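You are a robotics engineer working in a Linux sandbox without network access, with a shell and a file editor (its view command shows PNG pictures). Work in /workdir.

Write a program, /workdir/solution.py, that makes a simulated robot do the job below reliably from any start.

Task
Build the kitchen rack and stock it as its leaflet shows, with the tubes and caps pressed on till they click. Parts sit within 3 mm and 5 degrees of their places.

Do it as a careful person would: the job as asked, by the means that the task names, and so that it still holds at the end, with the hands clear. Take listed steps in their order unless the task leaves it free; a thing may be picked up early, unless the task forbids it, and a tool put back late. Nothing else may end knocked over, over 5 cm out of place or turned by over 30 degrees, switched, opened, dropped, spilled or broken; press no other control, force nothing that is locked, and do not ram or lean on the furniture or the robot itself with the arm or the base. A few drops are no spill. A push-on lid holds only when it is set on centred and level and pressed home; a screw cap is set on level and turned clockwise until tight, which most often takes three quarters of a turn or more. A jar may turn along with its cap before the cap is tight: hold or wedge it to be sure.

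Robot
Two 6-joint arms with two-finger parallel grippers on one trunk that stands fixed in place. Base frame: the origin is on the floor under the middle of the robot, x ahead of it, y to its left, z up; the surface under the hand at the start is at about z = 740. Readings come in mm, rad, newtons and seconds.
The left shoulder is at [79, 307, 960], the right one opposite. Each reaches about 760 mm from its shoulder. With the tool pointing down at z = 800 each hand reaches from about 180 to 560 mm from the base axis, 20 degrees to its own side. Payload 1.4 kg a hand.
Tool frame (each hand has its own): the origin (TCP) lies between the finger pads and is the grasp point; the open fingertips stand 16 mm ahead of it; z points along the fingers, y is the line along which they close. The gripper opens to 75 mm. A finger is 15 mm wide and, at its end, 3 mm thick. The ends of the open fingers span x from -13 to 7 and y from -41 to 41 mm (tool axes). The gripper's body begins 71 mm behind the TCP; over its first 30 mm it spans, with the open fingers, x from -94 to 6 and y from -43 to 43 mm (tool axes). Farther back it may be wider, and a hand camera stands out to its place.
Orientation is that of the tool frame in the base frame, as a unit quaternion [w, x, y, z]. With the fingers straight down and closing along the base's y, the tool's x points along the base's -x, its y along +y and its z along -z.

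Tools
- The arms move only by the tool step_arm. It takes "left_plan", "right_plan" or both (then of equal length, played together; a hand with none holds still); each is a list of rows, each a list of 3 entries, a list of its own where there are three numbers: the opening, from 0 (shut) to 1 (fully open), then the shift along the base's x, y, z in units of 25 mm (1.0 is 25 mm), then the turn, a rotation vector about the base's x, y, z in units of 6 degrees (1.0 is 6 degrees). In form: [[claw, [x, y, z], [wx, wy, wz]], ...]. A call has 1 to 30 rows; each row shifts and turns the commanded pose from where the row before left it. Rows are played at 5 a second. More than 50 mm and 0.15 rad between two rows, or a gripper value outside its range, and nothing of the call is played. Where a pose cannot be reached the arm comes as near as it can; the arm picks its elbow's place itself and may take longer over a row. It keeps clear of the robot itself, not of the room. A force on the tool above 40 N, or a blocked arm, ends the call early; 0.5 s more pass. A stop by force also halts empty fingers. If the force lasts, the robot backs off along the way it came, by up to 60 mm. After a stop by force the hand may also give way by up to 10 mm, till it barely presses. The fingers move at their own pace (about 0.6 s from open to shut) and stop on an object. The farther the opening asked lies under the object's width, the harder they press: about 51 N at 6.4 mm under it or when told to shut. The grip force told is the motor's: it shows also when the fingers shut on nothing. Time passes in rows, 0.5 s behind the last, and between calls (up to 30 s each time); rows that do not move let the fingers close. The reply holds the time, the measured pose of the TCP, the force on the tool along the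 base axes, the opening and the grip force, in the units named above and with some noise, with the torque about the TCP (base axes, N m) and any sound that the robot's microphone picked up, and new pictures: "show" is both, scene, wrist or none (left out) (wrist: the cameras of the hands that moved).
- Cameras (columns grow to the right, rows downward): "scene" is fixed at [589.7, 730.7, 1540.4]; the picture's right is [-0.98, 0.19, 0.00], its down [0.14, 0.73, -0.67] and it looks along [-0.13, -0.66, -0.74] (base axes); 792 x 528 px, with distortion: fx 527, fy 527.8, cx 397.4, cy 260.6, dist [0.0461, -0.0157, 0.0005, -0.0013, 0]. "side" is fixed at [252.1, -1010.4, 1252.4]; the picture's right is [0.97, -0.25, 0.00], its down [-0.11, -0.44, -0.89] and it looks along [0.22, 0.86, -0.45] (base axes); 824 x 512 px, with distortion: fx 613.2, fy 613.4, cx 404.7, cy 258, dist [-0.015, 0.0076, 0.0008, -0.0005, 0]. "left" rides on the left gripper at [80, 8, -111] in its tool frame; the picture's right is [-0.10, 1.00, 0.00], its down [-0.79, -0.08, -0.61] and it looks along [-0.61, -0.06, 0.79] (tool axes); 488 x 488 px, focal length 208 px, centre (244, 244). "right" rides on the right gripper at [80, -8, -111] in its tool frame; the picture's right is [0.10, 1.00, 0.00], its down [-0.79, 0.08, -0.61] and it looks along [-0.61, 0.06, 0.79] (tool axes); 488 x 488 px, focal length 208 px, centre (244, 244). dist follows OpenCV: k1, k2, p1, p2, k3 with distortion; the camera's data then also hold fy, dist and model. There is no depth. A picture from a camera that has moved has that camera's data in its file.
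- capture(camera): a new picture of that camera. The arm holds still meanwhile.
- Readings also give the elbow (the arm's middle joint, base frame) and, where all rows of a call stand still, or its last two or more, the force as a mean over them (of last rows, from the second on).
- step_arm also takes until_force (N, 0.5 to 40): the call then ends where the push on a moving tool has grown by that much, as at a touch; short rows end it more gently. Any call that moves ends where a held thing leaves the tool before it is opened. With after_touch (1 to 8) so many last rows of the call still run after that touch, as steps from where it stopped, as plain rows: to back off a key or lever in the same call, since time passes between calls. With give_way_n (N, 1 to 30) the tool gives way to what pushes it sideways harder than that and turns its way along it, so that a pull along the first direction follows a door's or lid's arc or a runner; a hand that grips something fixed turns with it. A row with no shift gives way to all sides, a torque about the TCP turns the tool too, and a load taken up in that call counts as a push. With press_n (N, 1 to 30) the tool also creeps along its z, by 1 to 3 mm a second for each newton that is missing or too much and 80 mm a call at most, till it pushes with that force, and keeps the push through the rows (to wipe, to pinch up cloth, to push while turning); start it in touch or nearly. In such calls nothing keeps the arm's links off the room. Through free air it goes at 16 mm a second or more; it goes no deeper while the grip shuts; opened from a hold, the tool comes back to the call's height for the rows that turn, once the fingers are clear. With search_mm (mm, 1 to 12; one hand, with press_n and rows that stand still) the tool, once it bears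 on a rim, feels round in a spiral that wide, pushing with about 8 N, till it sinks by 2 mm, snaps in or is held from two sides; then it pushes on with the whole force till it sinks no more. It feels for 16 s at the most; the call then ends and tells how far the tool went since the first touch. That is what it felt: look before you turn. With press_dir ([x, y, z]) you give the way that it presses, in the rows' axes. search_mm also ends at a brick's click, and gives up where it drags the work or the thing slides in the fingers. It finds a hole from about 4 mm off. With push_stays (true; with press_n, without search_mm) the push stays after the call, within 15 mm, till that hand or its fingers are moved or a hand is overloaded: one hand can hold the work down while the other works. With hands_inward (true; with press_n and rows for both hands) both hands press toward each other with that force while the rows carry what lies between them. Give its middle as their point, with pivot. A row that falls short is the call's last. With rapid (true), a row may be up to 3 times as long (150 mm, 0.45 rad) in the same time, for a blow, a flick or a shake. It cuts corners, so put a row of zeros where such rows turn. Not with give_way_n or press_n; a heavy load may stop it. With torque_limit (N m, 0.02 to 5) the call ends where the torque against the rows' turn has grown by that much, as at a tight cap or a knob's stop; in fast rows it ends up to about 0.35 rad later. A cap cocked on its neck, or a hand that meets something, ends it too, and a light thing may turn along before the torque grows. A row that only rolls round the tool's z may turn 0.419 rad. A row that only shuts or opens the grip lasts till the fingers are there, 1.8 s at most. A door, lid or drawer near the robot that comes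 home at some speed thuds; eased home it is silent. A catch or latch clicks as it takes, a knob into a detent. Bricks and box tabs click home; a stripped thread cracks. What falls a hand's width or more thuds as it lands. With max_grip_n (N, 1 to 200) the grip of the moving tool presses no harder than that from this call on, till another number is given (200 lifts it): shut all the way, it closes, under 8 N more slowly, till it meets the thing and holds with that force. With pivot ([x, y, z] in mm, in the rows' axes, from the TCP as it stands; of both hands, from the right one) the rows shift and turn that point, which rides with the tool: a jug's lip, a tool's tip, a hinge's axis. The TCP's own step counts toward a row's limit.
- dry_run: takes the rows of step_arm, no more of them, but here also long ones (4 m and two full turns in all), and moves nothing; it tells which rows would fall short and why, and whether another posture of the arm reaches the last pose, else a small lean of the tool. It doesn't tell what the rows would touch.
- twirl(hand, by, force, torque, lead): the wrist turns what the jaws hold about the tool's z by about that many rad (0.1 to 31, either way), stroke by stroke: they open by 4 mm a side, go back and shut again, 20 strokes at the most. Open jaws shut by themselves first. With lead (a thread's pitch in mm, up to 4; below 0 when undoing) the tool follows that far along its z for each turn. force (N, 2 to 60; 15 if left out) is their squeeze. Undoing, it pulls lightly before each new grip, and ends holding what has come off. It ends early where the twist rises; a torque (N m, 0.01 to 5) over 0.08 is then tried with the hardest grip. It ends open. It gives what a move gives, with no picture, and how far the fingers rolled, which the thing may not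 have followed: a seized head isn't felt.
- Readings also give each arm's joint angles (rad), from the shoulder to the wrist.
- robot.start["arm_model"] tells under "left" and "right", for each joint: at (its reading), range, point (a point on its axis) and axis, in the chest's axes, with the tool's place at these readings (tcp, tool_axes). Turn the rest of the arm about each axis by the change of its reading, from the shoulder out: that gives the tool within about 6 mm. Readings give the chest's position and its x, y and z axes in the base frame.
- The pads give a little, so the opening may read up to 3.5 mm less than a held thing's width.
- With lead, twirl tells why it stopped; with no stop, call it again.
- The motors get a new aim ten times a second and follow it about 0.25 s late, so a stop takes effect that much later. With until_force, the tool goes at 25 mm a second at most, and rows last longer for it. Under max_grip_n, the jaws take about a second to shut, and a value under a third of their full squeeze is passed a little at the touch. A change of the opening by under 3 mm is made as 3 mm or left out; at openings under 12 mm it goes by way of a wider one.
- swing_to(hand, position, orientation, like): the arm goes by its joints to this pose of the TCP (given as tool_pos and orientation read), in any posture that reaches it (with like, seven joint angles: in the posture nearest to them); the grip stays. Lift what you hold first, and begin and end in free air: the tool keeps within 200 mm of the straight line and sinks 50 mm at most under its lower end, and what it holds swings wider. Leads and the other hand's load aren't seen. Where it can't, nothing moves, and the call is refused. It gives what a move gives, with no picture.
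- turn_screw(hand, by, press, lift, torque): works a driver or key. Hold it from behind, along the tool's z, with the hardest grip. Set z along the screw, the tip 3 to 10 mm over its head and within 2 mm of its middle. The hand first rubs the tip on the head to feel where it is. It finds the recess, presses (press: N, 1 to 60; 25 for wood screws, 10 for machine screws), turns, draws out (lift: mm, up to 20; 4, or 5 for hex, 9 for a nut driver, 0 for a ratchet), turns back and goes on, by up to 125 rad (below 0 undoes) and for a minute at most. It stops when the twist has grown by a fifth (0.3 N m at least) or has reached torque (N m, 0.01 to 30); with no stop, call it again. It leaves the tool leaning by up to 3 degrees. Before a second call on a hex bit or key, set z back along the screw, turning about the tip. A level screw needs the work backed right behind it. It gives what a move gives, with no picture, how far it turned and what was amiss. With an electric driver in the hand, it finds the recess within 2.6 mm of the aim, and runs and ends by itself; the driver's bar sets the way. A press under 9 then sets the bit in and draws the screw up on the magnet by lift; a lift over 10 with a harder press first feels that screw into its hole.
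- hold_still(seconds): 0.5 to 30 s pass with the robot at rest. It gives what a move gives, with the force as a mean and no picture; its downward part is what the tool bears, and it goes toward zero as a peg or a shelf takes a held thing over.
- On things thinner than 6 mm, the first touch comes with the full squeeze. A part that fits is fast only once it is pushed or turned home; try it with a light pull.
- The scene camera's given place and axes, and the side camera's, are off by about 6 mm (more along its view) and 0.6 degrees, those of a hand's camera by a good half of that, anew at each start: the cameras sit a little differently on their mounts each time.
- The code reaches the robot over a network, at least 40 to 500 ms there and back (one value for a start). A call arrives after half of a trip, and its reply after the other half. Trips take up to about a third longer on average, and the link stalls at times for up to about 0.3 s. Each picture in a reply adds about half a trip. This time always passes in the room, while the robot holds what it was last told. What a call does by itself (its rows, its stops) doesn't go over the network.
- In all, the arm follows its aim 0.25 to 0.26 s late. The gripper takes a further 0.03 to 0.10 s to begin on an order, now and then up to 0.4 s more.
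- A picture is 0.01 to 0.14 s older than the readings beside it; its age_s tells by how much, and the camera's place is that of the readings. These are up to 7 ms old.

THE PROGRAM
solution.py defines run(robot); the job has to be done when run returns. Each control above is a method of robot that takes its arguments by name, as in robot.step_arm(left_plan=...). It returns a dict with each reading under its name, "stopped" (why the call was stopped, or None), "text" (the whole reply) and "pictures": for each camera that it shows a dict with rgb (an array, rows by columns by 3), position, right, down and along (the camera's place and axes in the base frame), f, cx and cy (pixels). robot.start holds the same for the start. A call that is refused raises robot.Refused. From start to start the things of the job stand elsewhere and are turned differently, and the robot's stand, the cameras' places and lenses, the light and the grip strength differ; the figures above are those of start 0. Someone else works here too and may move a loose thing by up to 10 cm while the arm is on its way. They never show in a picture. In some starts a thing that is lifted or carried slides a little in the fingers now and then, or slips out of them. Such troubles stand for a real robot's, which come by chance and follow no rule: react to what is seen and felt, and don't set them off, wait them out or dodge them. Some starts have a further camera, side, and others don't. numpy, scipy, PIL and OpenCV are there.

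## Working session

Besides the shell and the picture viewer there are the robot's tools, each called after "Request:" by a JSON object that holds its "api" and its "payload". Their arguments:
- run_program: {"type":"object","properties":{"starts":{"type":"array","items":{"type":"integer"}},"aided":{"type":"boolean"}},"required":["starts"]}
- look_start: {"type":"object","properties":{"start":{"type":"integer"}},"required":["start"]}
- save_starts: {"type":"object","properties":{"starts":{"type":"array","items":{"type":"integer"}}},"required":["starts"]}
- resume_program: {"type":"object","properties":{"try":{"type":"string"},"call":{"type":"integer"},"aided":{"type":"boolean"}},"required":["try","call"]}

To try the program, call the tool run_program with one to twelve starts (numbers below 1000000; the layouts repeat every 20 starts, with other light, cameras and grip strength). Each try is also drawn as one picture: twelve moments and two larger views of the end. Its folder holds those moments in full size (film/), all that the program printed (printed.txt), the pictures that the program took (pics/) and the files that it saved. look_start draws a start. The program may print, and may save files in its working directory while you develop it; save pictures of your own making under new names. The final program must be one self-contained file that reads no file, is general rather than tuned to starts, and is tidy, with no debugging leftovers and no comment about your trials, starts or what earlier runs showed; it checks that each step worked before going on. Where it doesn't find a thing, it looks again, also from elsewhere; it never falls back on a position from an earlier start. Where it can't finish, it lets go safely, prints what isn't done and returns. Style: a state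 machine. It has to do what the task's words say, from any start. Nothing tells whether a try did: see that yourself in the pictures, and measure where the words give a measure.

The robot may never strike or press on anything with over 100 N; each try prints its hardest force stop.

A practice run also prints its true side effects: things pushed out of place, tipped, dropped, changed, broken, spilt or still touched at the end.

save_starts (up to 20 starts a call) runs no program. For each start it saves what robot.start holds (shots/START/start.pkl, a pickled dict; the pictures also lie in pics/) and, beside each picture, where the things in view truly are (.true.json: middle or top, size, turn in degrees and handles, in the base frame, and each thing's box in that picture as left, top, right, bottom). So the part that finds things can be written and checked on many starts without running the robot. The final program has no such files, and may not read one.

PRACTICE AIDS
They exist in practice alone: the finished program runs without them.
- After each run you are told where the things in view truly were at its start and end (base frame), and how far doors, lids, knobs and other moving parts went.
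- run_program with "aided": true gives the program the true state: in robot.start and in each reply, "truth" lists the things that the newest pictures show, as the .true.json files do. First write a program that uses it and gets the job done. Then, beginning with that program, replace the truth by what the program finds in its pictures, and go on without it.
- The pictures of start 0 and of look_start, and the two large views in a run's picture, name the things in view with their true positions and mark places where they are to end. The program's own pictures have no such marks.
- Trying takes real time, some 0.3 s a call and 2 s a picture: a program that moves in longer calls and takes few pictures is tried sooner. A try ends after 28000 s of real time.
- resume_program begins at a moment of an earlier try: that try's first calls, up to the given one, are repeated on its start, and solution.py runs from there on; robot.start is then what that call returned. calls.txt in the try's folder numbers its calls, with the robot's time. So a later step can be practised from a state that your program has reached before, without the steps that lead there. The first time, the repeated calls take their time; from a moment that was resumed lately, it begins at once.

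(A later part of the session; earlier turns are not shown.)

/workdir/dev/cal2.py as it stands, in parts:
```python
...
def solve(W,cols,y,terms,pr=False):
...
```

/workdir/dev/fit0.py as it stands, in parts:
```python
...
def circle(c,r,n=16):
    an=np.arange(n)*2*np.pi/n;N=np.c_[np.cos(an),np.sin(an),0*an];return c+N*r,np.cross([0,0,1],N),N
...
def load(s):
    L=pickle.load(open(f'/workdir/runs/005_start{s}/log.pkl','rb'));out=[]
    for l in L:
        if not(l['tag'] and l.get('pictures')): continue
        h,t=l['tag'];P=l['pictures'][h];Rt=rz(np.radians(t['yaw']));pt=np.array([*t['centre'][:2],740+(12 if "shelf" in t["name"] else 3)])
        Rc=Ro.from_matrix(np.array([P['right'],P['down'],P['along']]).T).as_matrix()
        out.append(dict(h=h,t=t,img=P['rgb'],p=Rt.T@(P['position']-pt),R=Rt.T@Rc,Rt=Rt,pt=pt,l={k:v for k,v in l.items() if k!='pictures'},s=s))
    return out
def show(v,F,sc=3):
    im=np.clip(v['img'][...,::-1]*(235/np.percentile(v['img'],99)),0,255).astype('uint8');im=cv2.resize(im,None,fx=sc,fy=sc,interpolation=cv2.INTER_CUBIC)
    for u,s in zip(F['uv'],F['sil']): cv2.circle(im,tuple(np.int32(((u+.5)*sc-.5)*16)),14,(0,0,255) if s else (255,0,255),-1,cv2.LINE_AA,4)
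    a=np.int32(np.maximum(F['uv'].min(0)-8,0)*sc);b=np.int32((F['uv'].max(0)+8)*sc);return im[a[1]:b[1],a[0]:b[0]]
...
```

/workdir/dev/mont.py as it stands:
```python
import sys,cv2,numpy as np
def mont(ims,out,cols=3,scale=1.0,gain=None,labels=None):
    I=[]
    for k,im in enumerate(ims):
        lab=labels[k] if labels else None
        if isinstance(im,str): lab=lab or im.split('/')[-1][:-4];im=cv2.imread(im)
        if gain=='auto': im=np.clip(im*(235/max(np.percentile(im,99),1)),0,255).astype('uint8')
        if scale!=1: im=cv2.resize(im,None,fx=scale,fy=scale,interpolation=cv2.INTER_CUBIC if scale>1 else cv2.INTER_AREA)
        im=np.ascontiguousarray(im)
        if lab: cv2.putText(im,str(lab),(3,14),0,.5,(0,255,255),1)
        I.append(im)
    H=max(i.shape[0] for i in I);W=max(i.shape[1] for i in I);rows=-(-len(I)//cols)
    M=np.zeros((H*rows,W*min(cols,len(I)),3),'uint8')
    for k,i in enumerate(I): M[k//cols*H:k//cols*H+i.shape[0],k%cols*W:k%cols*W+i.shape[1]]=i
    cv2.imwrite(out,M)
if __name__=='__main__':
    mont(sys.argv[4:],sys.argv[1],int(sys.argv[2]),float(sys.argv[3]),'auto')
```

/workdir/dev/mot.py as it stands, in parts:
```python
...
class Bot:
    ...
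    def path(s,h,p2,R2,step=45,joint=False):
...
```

```bash
mkdir -p /workdir/src && cd /workdir/src && cat > p1_geometry.py <<'E'
"""Builds the kitchen rack and stocks it as its leaflet shows.

The arms are soft and their readings are off, so every step is guided by the hand
cameras: known outlines are fitted to the pictures, and one Kalman filter keeps the
errors of both arms and the places of all parts. Units are mm, rad and newtons.
"""
import itertools

import cv2
import numpy as np
from scipy.spatial import ConvexHull
from scipy.spatial.transform import Rotation

# ---------------------------------------------------------------- geometry

X, Y, Z = np.eye(3)
DEG = np.pi / 180
TABLE_Z = 740.0


def norm(v):
    return np.linalg.norm(v, axis=-1)


def unit(v):
    return v / (norm(v)[..., None] + 1e-12)


def frame(R=np.eye(3), p=(0, 0, 0)):
    """Pose matrices from rotations and places; both may be stacks."""
    R, p = np.asarray(R, float), np.asarray(p, float)
    T = np.zeros(np.broadcast_shapes(R.shape[:-2], p.shape[:-1]) + (4, 4))
    T[..., :3, :3], T[..., :3, 3], T[..., 3, 3] = R, p, 1
    return T


def shift(x=0.0, y=0.0, z=0.0):
    return frame(p=np.stack(np.broadcast_arrays(x, y, z), -1))


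def spin(axis, angle):
    """Turn about the x, y or z axis (0, 1, 2)."""
    angle = np.asarray(angle, float)
    T = np.zeros(angle.shape + (4, 4))
    i, j = (axis + 1) % 3, (axis + 2) % 3
    T[..., i, i] = T[..., j, j] = np.cos(angle)
    T[..., j, i], T[..., i, j] = np.sin(angle), -np.sin(angle)
    T[..., axis, axis] = T[..., 3, 3] = 1
    return T


def inverse(T):
    R = np.swapaxes(T[..., :3, :3], -1, -2)
    return frame(R, -(R @ T[..., :3, 3:])[..., 0])


def apply(T, points):
    return points @ np.swapaxes(T[..., :3, :3], -1, -2) + T[..., None, :3, 3]


def moved(T, by):
    """The pose shifted along the world's axes."""
    return frame(T[..., :3, :3], T[..., :3, 3] + by)


def nudge(twist):
    """Pose of a small shift and turn, given as six numbers."""
    return frame(Rotation.from_rotvec(twist[..., 3:]).as_matrix(), twist[..., :3])


def twist_of(T):
    return np.concatenate([T[..., :3, 3], Rotation.from_matrix(T[..., :3, :3]).as_rotvec()], -1)


def adjoint(T):
    """Takes a twist in T's own axes to the axes that T is given in."""
    R, p = T[:3, :3], T[:3, 3]
    return np.block([[R, np.cross(p, R.T).T], [np.zeros((3, 3)), R]])


def heading(v):
    return np.arctan2(v[..., 1], v[..., 0])


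def angle_between(a, b):
    return np.arccos(np.clip((unit(a) * unit(b)).sum(-1), -1, 1))


def blend(A, B, n):
    """n poses from just after A up to B, with the origin on a straight line."""
    u = np.arange(1, n + 1)[:, None] / n
    turn = Rotation.from_matrix(B[:3, :3] @ A[:3, :3].T).as_rotvec()
    return frame(Rotation.from_rotvec(u * turn).as_matrix() @ A[:3, :3], A[:3, 3] + u * (B - A)[:3, 3])


# ---------------------------------------------------------------- arm kinematics

JOINT_LOW = np.array([-2.583, -1.536, 0.035, -1.536, 0.035, -2.059])
JOINT_HIGH = np.array([3.019, 2.059, 3.054, 1.536, 3.107, 2.059])
UPPER_ARM, FOREARM, WRIST_DROP = 264.0, (245.0, 60.0), 74.0
FINGERS_DOWN = frame(np.diag([-1.0, 1, -1]))
WRIST_TO_TOOL = FINGERS_DOWN @ shift(44, 0, 166.3)


def link_frames(side, q):
    """Frames behind each of the six joints, then the tool's; side is 1 for left, -1 for right."""
    q = np.moveaxis(np.asarray(q, float), -1, 0)
    steps = (shift(60, 300 * side, 960) @ spin(2, -side * q[0]),
             shift(20) @ spin(1, q[1]),
             shift(z=UPPER_ARM) @ spin(1, q[2] - np.pi / 2),
             shift(FOREARM[0], 0, FOREARM[1]) @ spin(1, q[3] - np.pi / 2),
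             shift(z=-WRIST_DROP) @ spin(0, side * (q[4] - np.pi / 2)),
             spin(2, side * q[5]),
             WRIST_TO_TOOL)
    return list(itertools.accumulate(steps, np.matmul))


def joints_for(side, tool):
    """Joint angles for tool poses, and the slack (mm) left to full stretch or to a joint's end."""
    wrist = tool @ inverse(WRIST_TO_TOOL)
    w = wrist[..., :3, 3] - (60, 300 * side, 960)
    swing = heading(w)
    M = spin(2, -swing) @ wrist
    pitch = np.arctan2(M[..., 0, 2], M[..., 2, 2])
    lean = np.arcsin(np.clip(-M[..., 1, 2], -1, 1))
    roll = np.arctan2(M[..., 1, 0], M[..., 1, 1])
    r = np.hypot(w[..., 0], w[..., 1]) - 20 + WRIST_DROP * np.sin(pitch)
    z = w[..., 2] + WRIST_DROP * np.cos(pitch)
    a, b, span = UPPER_ARM, np.hypot(*FOREARM), np.hypot(r, z)
    d = np.clip(span, 30, a + b - 1e-6)
    rise = np.arctan2(z, r)
    upper = np.pi / 2 - rise - np.arccos((a * a + d * d - b * b) / (2 * a * d))
    fore = np.arctan2(FOREARM[1], FOREARM[0]) - rise + np.arccos((b * b + d * d - a * a) / (2 * b * d))
    q = np.stack([-side * swing, upper, fore - upper + np.pi / 2, pitch - fore + np.pi / 2,
                  side * lean + np.pi / 2, side * roll], -1)
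    room = np.minimum(q - JOINT_LOW, JOINT_HIGH - q).min(-1)
    return q, np.minimum(a + b - span, 200 * room)


def aimed(azimuth, tilt, roll=0.0):
    """Tool turned from straight down: leaning by tilt toward azimuth, then about its closing normal."""
    return spin(2, azimuth) @ spin(0, roll) @ spin(1, -np.asarray(tilt, float)) @ FINGERS_DOWN


E
cat > p2_shapes.py <<'E'
# ---------------------------------------------------------------- shapes

TRAY_HALF, TRAY_CORNER, TRAY_WALL, TRAY_FLOOR, TRAY_RIM = (115.0, 75.0), 14.0, 2.5, 4.0, 18.0
PEGS = np.array([[97.0, 57, 0], [-97, 57, 0], [-97, -57, 0], [97, -57, 0]])
PEG_RADIUS, PEG_TOP, COLLAR_RADIUS = 7.6, 32.0, 12.0
BASE_PADS, SHELF_FEET = 3.0, 12.0
TUBE_RADIUS, TUBE_BORE = 11.0, 8.0
CAP_RADIUS, CAP_HEIGHT = 12.0, 21.0
BOX_LENGTH, BOX_WIDTH = 180.0, 56.0
FULL_OPENING, FINGERTIP = 75.0, 16.0

# Colours are log(R/G) and log(B/G) less those of the table, each with its spread.
GREEN = [(-0.58, 0.08, 0.24, 0.16)]
BEIGE = [(-0.13, 0.14, 0.06, 0.07)]
ORANGE = [(0.50, -0.60, 0.17, 0.30)]
STEEL = [(-0.17, 0.27, 0.09, 0.14)]
BLUE = [(-0.65, 0.65, 0.30, 0.22), (-0.16, 0.25, 0.08, 0.10)]
PINK = [(0.22, 0.34, 0.14, 0.13), (0.60, 0.40, 0.30, 0.20)]
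YELLOW = [(0.04, -0.90, 0.12, 0.35), (0.22, -0.30, 0.12, 0.16)]


class Hull:
    """A convex piece of a solid."""

    def __init__(self, points):
        self.points = np.asarray(points, float)
        self.planes = np.unique(ConvexHull(self.points).equations.round(5), axis=0)
        self.middle = (self.points.min(0) + self.points.max(0)) / 2
        self.radius = norm(self.points - self.middle).max()


def block(xs, ys, zs):
    return Hull(list(itertools.product(xs, ys, zs)))


def around(n):
    a = (np.arange(n) + 0.5) * 2 * np.pi / n
    return np.c_[np.cos(a), np.sin(a), np.zeros(n)]


def column(at, profile, n=16):
    """Upright round piece; profile lists (height, radius)."""
    return Hull(np.vstack([at + around(n) * r * 1.01 + Z * z for z, r in profile]))


def line(a, b, n):
    """Samples on an edge: their places, and the half step to the next one."""
    a, b = np.asarray(a, float), np.asarray(b, float)
    return a + (np.arange(n)[:, None] + 0.5) / n * (b - a), np.tile((b - a) / n / 2, (n, 1))


def ring(at, radius, n):
    return at + around(n) * radius, np.cross(Z, around(n)) * radius * np.pi / n * 0.6


def rounded_outline(inset):
    """Corner arcs of the tray's outline, in order, as (points, outward normals)."""
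    normals = around(16)
    centres = np.sign(normals) * (TRAY_HALF[0] - TRAY_CORNER, TRAY_HALF[1] - TRAY_CORNER, 0)
    return centres + normals * (TRAY_CORNER - inset), normals


def tray_loop(inset, z):
    points, normals = rounded_outline(inset)
    a, b = TRAY_HALF[0] - inset, TRAY_HALF[1] - inset
    u, v = TRAY_HALF[0] - TRAY_CORNER, TRAY_HALF[1] - TRAY_CORNER
    return ([(points + Z * z, np.cross(Z, normals) * 1.5)]
            + [line((-u, s * b, z), (u, s * b, z), 24) for s in (1, -1)]
            + [line((s * a, -v, z), (s * a, v, z), 15) for s in (1, -1)])


class Shape:
    """A solid with the edges by which it is known in a picture.

    Outlines count only where something else lies behind them, creases wherever they show.
    Flanks are upright cones (place, z0, r0, z1, r1, samples) whose edges depend on the eye.
    """

    def __init__(self, hulls, colours, outlines=(), creases=(), flanks=(), bulk=None):
        self.hulls, self.colours, self.flanks = hulls, np.array(colours), flanks
        self.outlines, self.creases = list(outlines), list(creases)
        self.bulk = bulk or hulls
        self.radius = max(norm(h.points).max() for h in hulls)

    def edges(self, eye):
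        parts = list(self.outlines)
        for at, z0, r0, z1, r1, n in self.flanks:
            to_eye = (eye - at)[:2]
            half = np.arccos(np.clip((r0 + (r1 - r0) * (eye[2] - z0) / (z1 - z0)) / norm(to_eye), -1, 1))
            for a in heading(to_eye) + half, heading(to_eye) - half:
                out = np.array([np.cos(a), np.sin(a), 0])
                parts.append(line(at + out * r0 + Z * z0, at + out * r1 + Z * z1, n))
        count = sum(len(p[0]) for p in parts)
        points, steps = map(np.vstack, zip(*parts, *self.creases))
        return points, steps, np.arange(len(points)) >= count

    def depth(self, eye, rays):
        """How far unit rays from the eye run before they meet the solid."""
        nearest = np.full(len(rays), np.inf)
        for hull in self.hulls:
            to_hull = hull.middle - eye
            close = np.flatnonzero(to_hull @ to_hull - np.maximum(rays @ to_hull, 0) ** 2 < hull.radius ** 2)
            if len(close):
                slope = rays[close] @ hull.planes[:, :3].T + 1e-12
                t = -(hull.planes[:, :3] @ eye + hull.planes[:, 3]) / slope
                enter = np.where(slope < 0, t, -np.inf).max(1)
                hit = (enter < np.where(slope > 0, t, np.inf).min(1)) & (enter > 0)
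                nearest[close] = np.minimum(nearest[close], np.where(hit, enter, np.inf))
        return nearest


def tray_shape(colours, feet):
    """Base or shelf; the origin is the middle of its underside."""
    outer, inner, under = (rounded_outline(i)[0] for i in (-0.25, TRAY_WALL, 1.5))
    hulls = [Hull(np.vstack([under, outer + Z * 2.5, outer + Z * TRAY_FLOOR]))]
    for i in range(1, 17, 2):
        for piece in [(i + k) % 16 for k in (0, 1)], [(i + k) % 16 for k in (1, 2)]:
            wall = np.vstack([outer[piece], inner[piece]])
            hulls.append(Hull(np.vstack([wall + Z * 2.5, wall + Z * TRAY_RIM])))
    bulk = [Hull(np.vstack([outer[[0, 3, 4, 7, 8, 11, 12, 15]] + Z * z for z in (0, TRAY_RIM)]))]
    outlines = tray_loop(0, TRAY_RIM) + tray_loop(TRAY_WALL, TRAY_RIM) + tray_loop(1, 1)
    creases, flanks = [], []
    for at in PEGS:
        peg = [(TRAY_RIM, PEG_RADIUS), (PEG_TOP - 3.5, PEG_RADIUS), (PEG_TOP, 5.5)]
        hulls += [column(at, [(TRAY_FLOOR, COLLAR_RADIUS), (TRAY_RIM, COLLAR_RADIUS)]), column(at, peg)]
        bulk.append(column(at, [(-feet, PEG_RADIUS), (PEG_TOP, PEG_RADIUS)], 8))
        creases += [ring(at + Z * TRAY_RIM, COLLAR_RADIUS, 16), ring(at + Z * PEG_TOP, 5.5, 10)]
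        corner = np.sign(at) * (TRAY_HALF[0] - TRAY_CORNER, TRAY_HALF[1] - TRAY_CORNER, 0)
        flanks += [(at, TRAY_FLOOR, COLLAR_RADIUS, TRAY_RIM, COLLAR_RADIUS, 3), (at, *peg[0], *peg[1], 4),
                   (at, *peg[1], *peg[2], 1), (corner, 3, TRAY_CORNER, TRAY_RIM - 1, TRAY_CORNER, 3)]
        if feet > BASE_PADS:
            foot = [(0, PEG_RADIUS), (3.5 - feet, PEG_RADIUS), (-feet, 5.5)]
            hulls.append(column(at, foot))
            flanks.append((at, *foot[0], *foot[1], 3))
            outlines.append(ring(at - Z * feet, 5.5, 10))
    return Shape(hulls, colours, outlines, creases, flanks, bulk)


def tube_shape(length):
    """The origin is the tube's middle, z its axis."""
    origin, ends = np.zeros(3), (-length / 2, length / 2)
    profile = [(z, TUBE_RADIUS) for z in ends]
    return Shape([column(origin, profile)], STEEL, [ring(Z * z, TUBE_RADIUS, 20) for z in ends],
                 [ring(Z * z, TUBE_BORE, 14) for z in ends], [(origin, *profile[0], *profile[1], 16)],
                 [column(origin, profile, 8)])


def cap_shape():
    """The origin is the middle of the cap's mouth."""
    origin, profile = np.zeros(3), [(0, CAP_RADIUS), (CAP_HEIGHT, CAP_RADIUS)]
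    return Shape([column(origin, profile)], GREEN, [ring(Z * z, r, 24) for z, r in profile], [],
                 [(origin, *profile[0], *profile[1], 6)], [column(origin, profile, 8)])


def box_shape(height, colours):
    """The origin is the middle of the box's bottom."""
    hull = block((-BOX_LENGTH / 2, BOX_LENGTH / 2), (-BOX_WIDTH / 2, BOX_WIDTH / 2), (0, height))
    edges = [line(a, b, int(norm(b - a) / 12) + 6)
             for a, b in itertools.combinations(hull.points, 2) if np.count_nonzero(a - b) == 1]
    return Shape([hull], colours, [], edges)


# A finger in tool axes, y from its pad: (z, x of its back, x of its front, thickness).
FINGER = [(16, -5, 7, 3), (0, -20, 7, 7), (-20, -38, 7, 12), (-35, -53, 7, 18), (-50, -94, 7, 30), (-71, -94, 7, 30)]
HAND_BODY = [block((-94, 6), (-43, 43), (-90, -71)), column(np.array([-44.0, 0, 0]), [(-90, 30), (-200, 30)], 8)]


def hand_shape(opening):
    """The gripper at an opening, in tool axes."""
    hulls, outlines = list(HAND_BODY), []
    for s in (1, -1):
        levels = [np.array([(x, s * (opening / 2 + y), z) for x in (back, front) for y in (0, thick)])
                  for z, back, front, thick in FINGER]
        hulls += [Hull(np.vstack(pair)) for pair in zip(levels, levels[1:])]
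        outlines += [line(a[k], b[k], 8) for a, b in zip(levels[:3], levels[1:]) for k in (0, 3)]
        outlines += [line(levels[0][2], levels[0][k], 3) for k in (0, 3)]
    return Shape(hulls, STEEL, outlines)


E
cat > p3_vision.py <<'E'
# ---------------------------------------------------------------- belief and pictures

class Belief:
    """One Gaussian over the errors of the arms, the cameras and the parts' places."""

    def __init__(self):
        self.x, self.P = np.zeros(0), np.zeros((0, 0))
        self.things = []

    def add(self, spread, mean=0.0):
        at = slice(len(self.x), len(self.x) + len(spread))
        self.x = np.r_[self.x, np.zeros(len(spread)) + mean]
        self.P = np.pad(self.P, (0, len(spread)))
        self.forget(at, spread)
        return at

    def forget(self, at, spread):
        self.P[at], self.P[:, at] = 0, 0
        self.P[at, at] = np.diag(np.square(spread))

    def loosen(self, at, spread):
        self.P[at, at] += np.diag(np.square(spread))

    def columns(self, at, block):
        J = np.zeros((6, len(self.x)))
        J[:, at] = block
        return J

    def update(self, G, step, information):
        """Takes in a fit that moved the twist G x by step and added this information on it."""
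        PG = self.P @ G.T
        S = G @ PG
        self.x += PG @ np.linalg.solve(S + 1e-12 * np.eye(6), step)
        self.P -= PG @ np.linalg.solve(information @ S + np.eye(6), information) @ PG.T
        self.P = (self.P + self.P.T) / 2
        for thing in self.things:
            thing.local = thing.local @ nudge(self.x[thing.at])
            self.x[thing.at] = 0


def spread(across, up, tilt, turn):
    """Doubt in a pose: mm across and along its z, degrees of tilt and of turn about its z."""
    return np.array([across, across, up, tilt * DEG, tilt * DEG, turn * DEG])


class Thing:
    """Anything with a pose, given in the world or in a parent (a hand or another thing)."""

    def __init__(self, belief, kind, shape, pose, doubt, parent=None):
        self.belief, self.kind, self.shape = belief, kind, shape
        self.local, self.parent, self.at = pose, parent, belief.add(doubt)
        belief.things.append(self)

    @property
    def pose(self):
        return self.local if self.parent is None else self.parent.pose @ self.local

    @property
    def place(self):
        return self.pose[:3, 3]

    def jacobian(self):
        J = self.belief.columns(self.at, adjoint(self.pose))
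        return J if self.parent is None else J + self.parent.jacobian()

    def put(self, local, doubt, parent=None):
        self.local, self.parent = local, parent
        self.belief.forget(self.at, doubt)


class Picture:
    """A camera's picture, with its colours measured against the table's."""

    def __init__(self, data, camera, table_colour=None):
        self.camera, self.data = camera, data
        self.rgb = data["rgb"].astype(np.float32)
        self.size = np.array(self.rgb.shape[1::-1])
        self.focal = np.array([data["f"], data.get("fy", data["f"])])
        self.centre = np.array([data["cx"], data["cy"]]) - 0.5
        self.bend = data.get("dist", np.zeros(5))
        soft = cv2.GaussianBlur(self.rgb, (0, 0), 1.0)
        self.noise = 1.0 + 2.0 * np.median(np.abs(self.rgb - soft)[::3, ::3])
        self.light = soft.mean(2) + 2
        self.colour = np.log(soft[..., [0, 2]] + 2) - np.log(soft[..., 1:2] + 2)
        self.table_colour = self.find_table_colour(table_colour)
        self.colour -= self.table_colour

    def find_table_colour(self, earlier):
        grid = np.mgrid[240:800:12, -520:580:12, TABLE_Z:TABLE_Z + 1].reshape(3, -1).T
        uv, seen = self.pixels(apply(inverse(self.camera.pose), grid))
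        colours = self.colour[uv[seen, 1].astype(int), uv[seen, 0].astype(int)]
        expected, width = ((0.16, -0.27), (0.13, 0.17)) if earlier is None else (earlier, (0.08, 0.12))
        wooden = colours[(np.abs(colours - expected) < width).all(1)]
        found = np.median(wooden, 0) if len(wooden) > 100 else np.array(expected)
        return np.float32(found if earlier is None else (found + 2 * earlier) / 3)

    def project(self, points):
        """Pixels of points given in the camera's axes."""
        u = points[..., :2] / np.maximum(points[..., 2:], 1)
        if np.any(self.bend):
            k1, k2, p1, p2 = self.bend[:4]
            r2 = np.minimum((u * u).sum(-1, keepdims=True), 2)
            u = u * (1 + k1 * r2 + k2 * r2 * r2 + 2 * (u @ (p2, p1))[..., None]) + r2 * (p2, p1)
        return u * self.focal + self.centre

    def pixels(self, points, border=3):
        uv = self.project(points)
        return uv, (points[..., 2] > 15) & (uv > border).all(-1) & (uv < self.size - 1 - border).all(-1)

    def likeness(self, colours, window=(slice(None), slice(None))):
        """From 0 to 1, how well each pixel has one of these colours."""
        off = [(self.colour[window] - np.float32(c[:2])) / np.float32(c[2:]) for c in colours]
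        return np.exp(-0.5 * np.min([(o * o).sum(-1) for o in off], 0))

    def sample(self, image, uv):
        flat = uv.reshape(len(uv), -1, 2).astype(np.float32)
        values = cv2.remap(image, flat, None, cv2.INTER_LINEAR, borderMode=cv2.BORDER_REPLICATE)
        return values.reshape(uv.shape[:-1] + image.shape[2:])


class Outline:
    """The edges of a shape that a picture should show, with the shape at a pose in the camera's axes."""

    def __init__(self, picture, shape, pose, screens):
        self.picture, self.shape = picture, shape
        eye = inverse(pose)[:3, 3]
        points, steps, crease = shape.edges(eye)
        seen = picture.pixels(apply(pose, points), 4)[1]
        points, steps, crease = points[seen], steps[seen], crease[seen]
        at = apply(pose, points)
        along = picture.project(apply(pose, points + steps)) - picture.project(at)
        normal = unit(along)[:, ::-1] * (1, -1)
        aside = np.c_[normal, np.zeros(len(at))] * at[:, 2:] / picture.focal[0]
        far = norm(at)
        own = shape.depth(eye, unit(np.vstack([at + 0.9 * aside, at - 0.9 * aside])) @ pose[:3, :3]).reshape(2, -1)
        wide = unit(np.vstack([at + 2.5 * aside, at - 2.5 * aside]))
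        other = np.full(len(wide), np.inf)
        for screen, screen_pose in screens:
            other = np.minimum(other, screen.depth(inverse(screen_pose)[:3, 3], wide @ screen_pose[:3, :3]))
        free = (own.max(0) > far - 2.5) & (other.reshape(2, -1).min(0) > far - 3)
        stands_out = (own.max(0) > far + 7) & (own.min(0) < far + 7)
        keep = free & (stands_out | crease) & (norm(along) > 0.15)
        normal[own[0] < own[1]] *= -1
        self.points, self.normal = points[keep], normal[keep]
        self.border = np.isinf(own.max(0))[keep]
        self.half = np.clip(norm(along), 0.7, 3.0)[keep]
        self.weight = np.where(self.border, 1.0, 0.35) * np.clip(norm(along)[keep], 0.3, 1.5) / 1.5

    def pixels(self, pose):
        return self.picture.project(apply(pose, self.points))

    def slopes(self, pose):
        """How each sample's pixel moves with a twist in the shape's axes."""
        step = np.array([0.05] * 3 + [0.0005] * 3)
        return np.moveaxis((self.pixels(pose @ nudge(np.diag(step))) - self.pixels(pose)) / step[:, None, None], 0, -1)

    def scorer(self, pose, blur, reach):
        """A function that rates many poses near this one by how well the edges meet the picture."""
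        picture, uv = self.picture, self.pixels(pose)
        low = np.clip(uv.min(0) - reach, 0, picture.size - 8).astype(int)
        high = np.clip(uv.max(0) + reach, low + 8, picture.size).astype(int)
        window = (slice(low[1], high[1]), slice(low[0], high[0]))
        layers = np.dstack([picture.likeness(self.shape.colours, window), picture.colour[window] * 5,
                            np.log(picture.light[window]) * 2]).astype(np.float32)
        layers = cv2.GaussianBlur(layers, (0, 0), blur)
        gy, gx = (g * np.float32(2.5 * np.hypot(blur, 1)) for g in np.gradient(layers, axis=(0, 1)))
        tensor = np.dstack([(a[..., 1:] * b[..., 1:]).sum(2) for a, b in ((gx, gx), (gx, gy), (gy, gy))])
        tensor /= tensor[..., :1] + tensor[..., 2:] + 0.4
        field = np.pad(np.dstack([gx[..., 0], gy[..., 0], tensor]), ((1, 1), (1, 1), (0, 0)))
        pick = np.unique(np.linspace(0, len(uv) - 1, 160).astype(int))
        (nx, ny), border = self.normal[pick].T, self.border[pick]
        mix = np.c_[-nx * border, -ny * border, nx * nx - 0.3, 2 * nx * ny, ny * ny - 0.3]
        mix = np.float32(mix * self.weight[pick, None] / self.weight[pick].sum())

        def score(poses):
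            at = np.clip(picture.project(apply(poses, self.points[pick])) - low + 1.5, 0, high - low + 1).astype(int)
            return np.einsum("hsk,sk->h", field[at[..., 1], at[..., 0]], mix)
        return score

    def find_edges(self, pose, reach):
        """Offsets along each normal at which the picture has an edge, and how sure each one is."""
        picture, uv = self.picture, self.pixels(pose)
        s = np.arange(-reach - 3.5, reach + 3.6, 0.5)
        along = self.normal[:, ::-1] * (1, -1) * self.half[:, None]
        grid = uv[:, None, None] + s[:, None, None] * self.normal[:, None, None]
        profile = picture.sample(picture.rgb, grid + np.linspace(-1, 1, 5)[:, None] * along[:, None, None]).mean(2)
        inner, outer = profile[:, 3:-6] + profile[:, 4:-5], profile[:, 5:-4] + profile[:, 6:-3]
        inner, outer = (inner + profile[:, 2:-7]) / 3, (outer + profile[:, 7:-2]) / 3
        level = norm(profile).mean(1, keepdims=True) + 5
        hue = norm(np.cross(inner, outer)) / level
        shade = np.abs(norm(outer) - norm(inner))
        strength = np.hypot(hue, shade * np.where(self.border, 0.2, 0.5)[:, None])
        before, here, after = strength[:, :-2], strength[:, 1:-1], strength[:, 2:]
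        offset = s[5:-6] + 0.25 + 0.25 * np.clip((before - after) / np.minimum(before - 2 * here + after, -1e-6), -1, 1)
        floor = 0.012 * level + 0.25 * picture.noise
        sure = ((here >= before) & (here > after)) * here ** 2 / (here ** 2 + floor ** 2)
        sure *= np.minimum(here / (strength.max(1, keepdims=True) + 1e-6) * 2, 1)
        inside = np.log(profile[:, 1:-10] + 2)
        off = [(inside[..., [0, 2]] - inside[..., 1:2] - picture.table_colour - c[:2]) / c[2:] for c in self.shape.colours]
        alike = np.exp(-0.125 * np.min([(o * o).sum(-1) for o in off], 0))
        return offset, sure * np.where(self.border[:, None], 0.3 + 0.7 * alike, 1)


class Fit:
    """The pose of a thing that best explains one picture, given what was believed before."""

    def __init__(self, picture, thing, screens):
        self.thing, self.quality, self.count = thing, 0.0, 0
        to_camera = inverse(picture.camera.pose)
        screens = [(shape, to_camera @ pose) for shape, pose in screens]
        self.start = to_camera @ thing.pose
        self.G = adjoint(inverse(thing.pose)) @ (thing.jacobian() - picture.camera.jacobian())
        self.prior = self.G @ thing.belief.P @ self.G.T + np.diag(spread(0.05, 0.05, 0.02, 0.02) ** 2)
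        self.step = np.zeros(6)
        for stage in (self.search, self.refine, self.refine):
            self.outline = Outline(picture, thing.shape, self.pose, screens)
            if self.outline.weight.sum() < 6:
                self.quality = 0.0
                return
            stage()

    @property
    def pose(self):
        return self.start @ nudge(self.step)

    def search(self):
        """Narrows a cloud of guesses down to the best, from coarse to fine."""
        slopes = self.outline.slopes(self.start)
        doubt = np.sqrt(np.percentile(np.einsum("sik,kl,sil->s", slopes, self.prior, slopes), 80))
        if doubt < 1.0:
            return
        rng, root = np.random.default_rng(0), np.linalg.cholesky(self.prior)
        guesses = rng.normal(size=(int(np.clip(200 * doubt, 400, 2500)), 6)) * 1.3
        blur = np.clip(doubt / 3, 1.2, 4)
        for width in (0.45, 0.3, 0.2, 0.12, 0.08):
            score = self.outline.scorer(self.start, blur, 4 * doubt + 8)
            rating = score(self.start @ nudge(guesses @ root.T)) - 0.004 * (guesses ** 2).sum(1)
            best = guesses[np.argsort(-rating)[:20]]
            pairs = rng.integers(0, 20, (3, 350))
            fresh = best[pairs[0] // 2] + 0.6 * (best[pairs[1]] - best[pairs[2]])
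            guesses = np.vstack([best, fresh + rng.normal(size=fresh.shape) * width * min(1, 3 / doubt)])
            blur = max(blur * 0.7, 0.8)
        self.step = root @ best[0]

    def refine(self):
        outline = self.outline
        offset, sure = outline.find_edges(self.pose, 3)
        J = np.einsum("si,sik->sk", outline.normal, outline.slopes(self.pose))
        begin, stiffness = self.step.copy(), np.linalg.inv(self.prior)
        scale = min(1, 30 / outline.weight.sum()) / 0.4 ** 2
        for width in (1.5, 1.1, 0.8, 0.7, 0.6):
            miss = offset - (J @ (self.step - begin))[:, None]
            vote = sure * np.exp(-0.5 * (miss / width) ** 2)
            total = vote.sum(1)
            weight = scale * outline.weight * total / (total + 0.15)
            self.information = J.T @ (J * weight[:, None])
            pull = J.T @ (weight * (vote * miss).sum(1) / (total + 1e-9)) - stiffness @ self.step
            self.step = self.step + np.linalg.solve(self.information + stiffness, pull)
        self.met = (sure * (np.abs(miss) < 1.0)).max(1)
        self.quality = np.average(self.met, weights=outline.weight)
        self.count = outline.weight.sum()
        self.surprise = np.sqrt(self.step @ stiffness @ self.step)

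    def accept(self):
        self.thing.belief.update(self.G, self.step, self.information)


E
cat > p4_arm.py <<'E'
# ---------------------------------------------------------------- arms

class Arm:
    """One arm: its readings, its command, and the model of how the true pose departs from them."""

    def __init__(self, belief, name, readings):
        self.belief, self.name, self.side = belief, name, 1 if name == "left" else -1
        self.offsets = belief.add(np.array([1, 1, 1, 2, 2, 2]) * DEG)
        self.waves = belief.add(np.full(12, 0.5 * DEG))
        self.backlash = belief.add(np.full(6, 0.08 * DEG), 0.08 * DEG)
        self.footing = belief.add(spread(6, 4, 0.7, 0.3))
        self.rest = belief.add(self.REST)
        self.q, self.lag, self.held, self.shape, self.opening = None, np.zeros(6), None, None, -1
        self.read(readings)
        self.command, self.claw = self.reading, min(1.0, self.opening / FULL_OPENING)
        right, along = np.array([-0.0977 * self.side, 0.9952, 0]), np.array([-0.61, -0.0597 * self.side, 0.7902])
        mount = frame(Rotation.from_matrix(np.c_[right, np.cross(along, right), along]).as_matrix(), (80, 8 * self.side, -111.3))
        self.camera = Thing(belief, name, None, mount, spread(2.5, 3.5, 0.4, 0.4), self)
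        self.fingers = Thing(belief, "fingers", self.shape, frame(), spread(0.1, 0.1, 0.05, 0.05), self)

    REST = spread(0.9, 0.9, 0.3, 0.3)

    def read(self, readings):
        w, x, y, z = readings[self.name + "_orientation"]
        self.reading = frame(Rotation.from_quat([x, y, z, w]).as_matrix(), readings[self.name + "_tool_pos"])
        self.force = np.array(readings.get(self.name + "_mean force", readings[self.name + "_ft_force"]), float)
        opening = readings[self.name + "_gripper_width"]
        if abs(opening - self.opening) > 0.25:
            self.opening, self.shape = opening, hand_shape(opening)
        q = np.delete(readings[self.name + "_joint angles"], 2)
        if self.q is not None and np.abs(q - self.q).max() > 0.0015:
            self.lag = np.clip(self.lag + (q - self.q) / (0.15 * DEG), -1, 1)
            keep = np.exp(-norm(q - self.q) / 0.8 - 0.04)
            belief = self.belief
            belief.x[self.rest] *= keep
            belief.P[self.rest] *= keep
            belief.P[:, self.rest] *= keep
            belief.loosen(self.rest, self.REST * np.sqrt(1 - keep ** 2))
        self.q = q

    def joint_errors(self, q):
        x = self.belief.x
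        return x[self.offsets] + x[self.waves][:6] * np.sin(q) + x[self.waves][6:] * np.cos(q) - x[self.backlash] * self.lag

    @property
    def foot(self):
        origin = shift(60, 300 * self.side, 920)
        return origin @ nudge(self.belief.x[self.footing]) @ inverse(origin)

    @property
    def links(self):
        return [self.foot @ T for T in link_frames(self.side, self.q + self.joint_errors(self.q))]

    @property
    def pose(self):
        """Where the tool truly is."""
        fine = inverse(link_frames(self.side, self.q)[-1]) @ self.reading
        return self.links[-1] @ fine @ nudge(self.belief.x[self.rest])

    def jacobian(self):
        belief, signs = self.belief, (-self.side, 1, 1, 1, self.side, self.side)
        axes = np.array([s * adjoint(T)[:, 3 + k] for T, k, s in zip(self.links, (2, 1, 1, 1, 0, 2), signs)]).T
        J = belief.columns(self.offsets, axes)
        J[:, self.waves] = np.c_[axes * np.sin(self.q), axes * np.cos(self.q)]
        J[:, self.backlash] = -axes * self.lag
        J[:, self.footing] = adjoint(shift(60, 300 * self.side, 920))
        J[:, self.rest] = adjoint(self.pose)
        return J

    def joints(self, tool):
        """Joint readings at which the tool truly has these poses, and the slack left there."""
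        q, slack = joints_for(self.side, inverse(self.foot) @ tool @ inverse(nudge(self.belief.x[self.rest])))
        q = q - self.joint_errors(q - self.joint_errors(q))
        return q, np.minimum(slack, 200 * np.minimum(q - JOINT_LOW, JOINT_HIGH - q).min(-1))

    def reading_for(self, tool):
        return link_frames(self.side, self.joints(tool)[0])[-1]


E
cat > /workdir/dev/core.py <<'E'
import glob
for _f in sorted(glob.glob('/workdir/src/p*.py')):
    exec(compile(open(_f).read(),_f,'exec'),globals())
import pickle,sys
sys.path.insert(0,'/workdir/dev')
from mont import mont
np.set_printoptions(precision=2,suppress=True,linewidth=170)
def bright(rgb): return np.clip((rgb[...,::-1]/max(np.percentile(rgb,99),1))**.8*240,0,255).astype('uint8')
def draw(pic,fits,sc=3,crop=True,pad=12):
    im=cv2.resize(bright(pic.rgb),None,fx=sc,fy=sc,interpolation=cv2.INTER_CUBIC);U=[]
    for F in fits:
        if not len(F.outline.points): continue
        uv=F.outline.pixels(F.pose);U.append(uv);met=getattr(F,'met',np.zeros(len(uv)))
        if len(met)!=len(uv): met=np.zeros(len(uv))
        for u,b,m in zip(uv,F.outline.border,met): cv2.circle(im,tuple(np.int32(((u+.5)*sc-.5)*16)),15,((0,255,0) if b else (255,255,0)) if m>.4 else (0,0,255),-1,cv2.LINE_AA,4)
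    if crop and U:
        U=np.vstack(U);a=np.int32(np.maximum(U.min(0)-pad,0)*sc);b=np.int32((U.max(0)+pad)*sc);im=im[a[1]:b[1],a[0]:b[0]]
    return np.ascontiguousarray(im)
E
cd /workdir/dev; cat > fing.py <<'E'
from core import *
import core,time
D=[pickle.load(open(f'/workdir/shots/{s}/start.pkl','rb')) for s in range(20)]
def fitall():
    out=[]
    for d in D:
        for h in ('left','right'):
            b=Belief();a=Arm(b,h,d);pic=Picture(d['pictures'][h],a.camera);F=Fit(pic,a.fingers,[]);out.append((pic,F,a))
    return out
if __name__=='__main__':
    t=time.time();O=fitall();print((time.time()-t)/40)
    print(np.array([F.quality for _,F,_ in O]));S=np.array([F.step for _,F,_ in O]);print(S.mean(0),S.std(0))
    mont([draw(p,[F],3) for p,F,a in O[:6]],'/tmp/a.png',2)
E
python3 fing.py
```

```text
0.14080915451049805
[0.63 0.52 0.61 0.56 0.54 0.55 0.57 0.51 0.55 0.62 0.5  0.5  0.56 0.54 0.64 0.53 0.6  0.52 0.62 0.59 0.55 0.56 0.53 0.57 0.57 0.56 0.64 0.51 0.57 0.54 0.6  0.53 0.55
 0.51 0.66 0.54 0.57 0.58 0.6  0.58]
[-1.24  0.27 -4.55 -0.   -0.02  0.  ] [3.15 2.21 2.7  0.   0.   0.  ]
```

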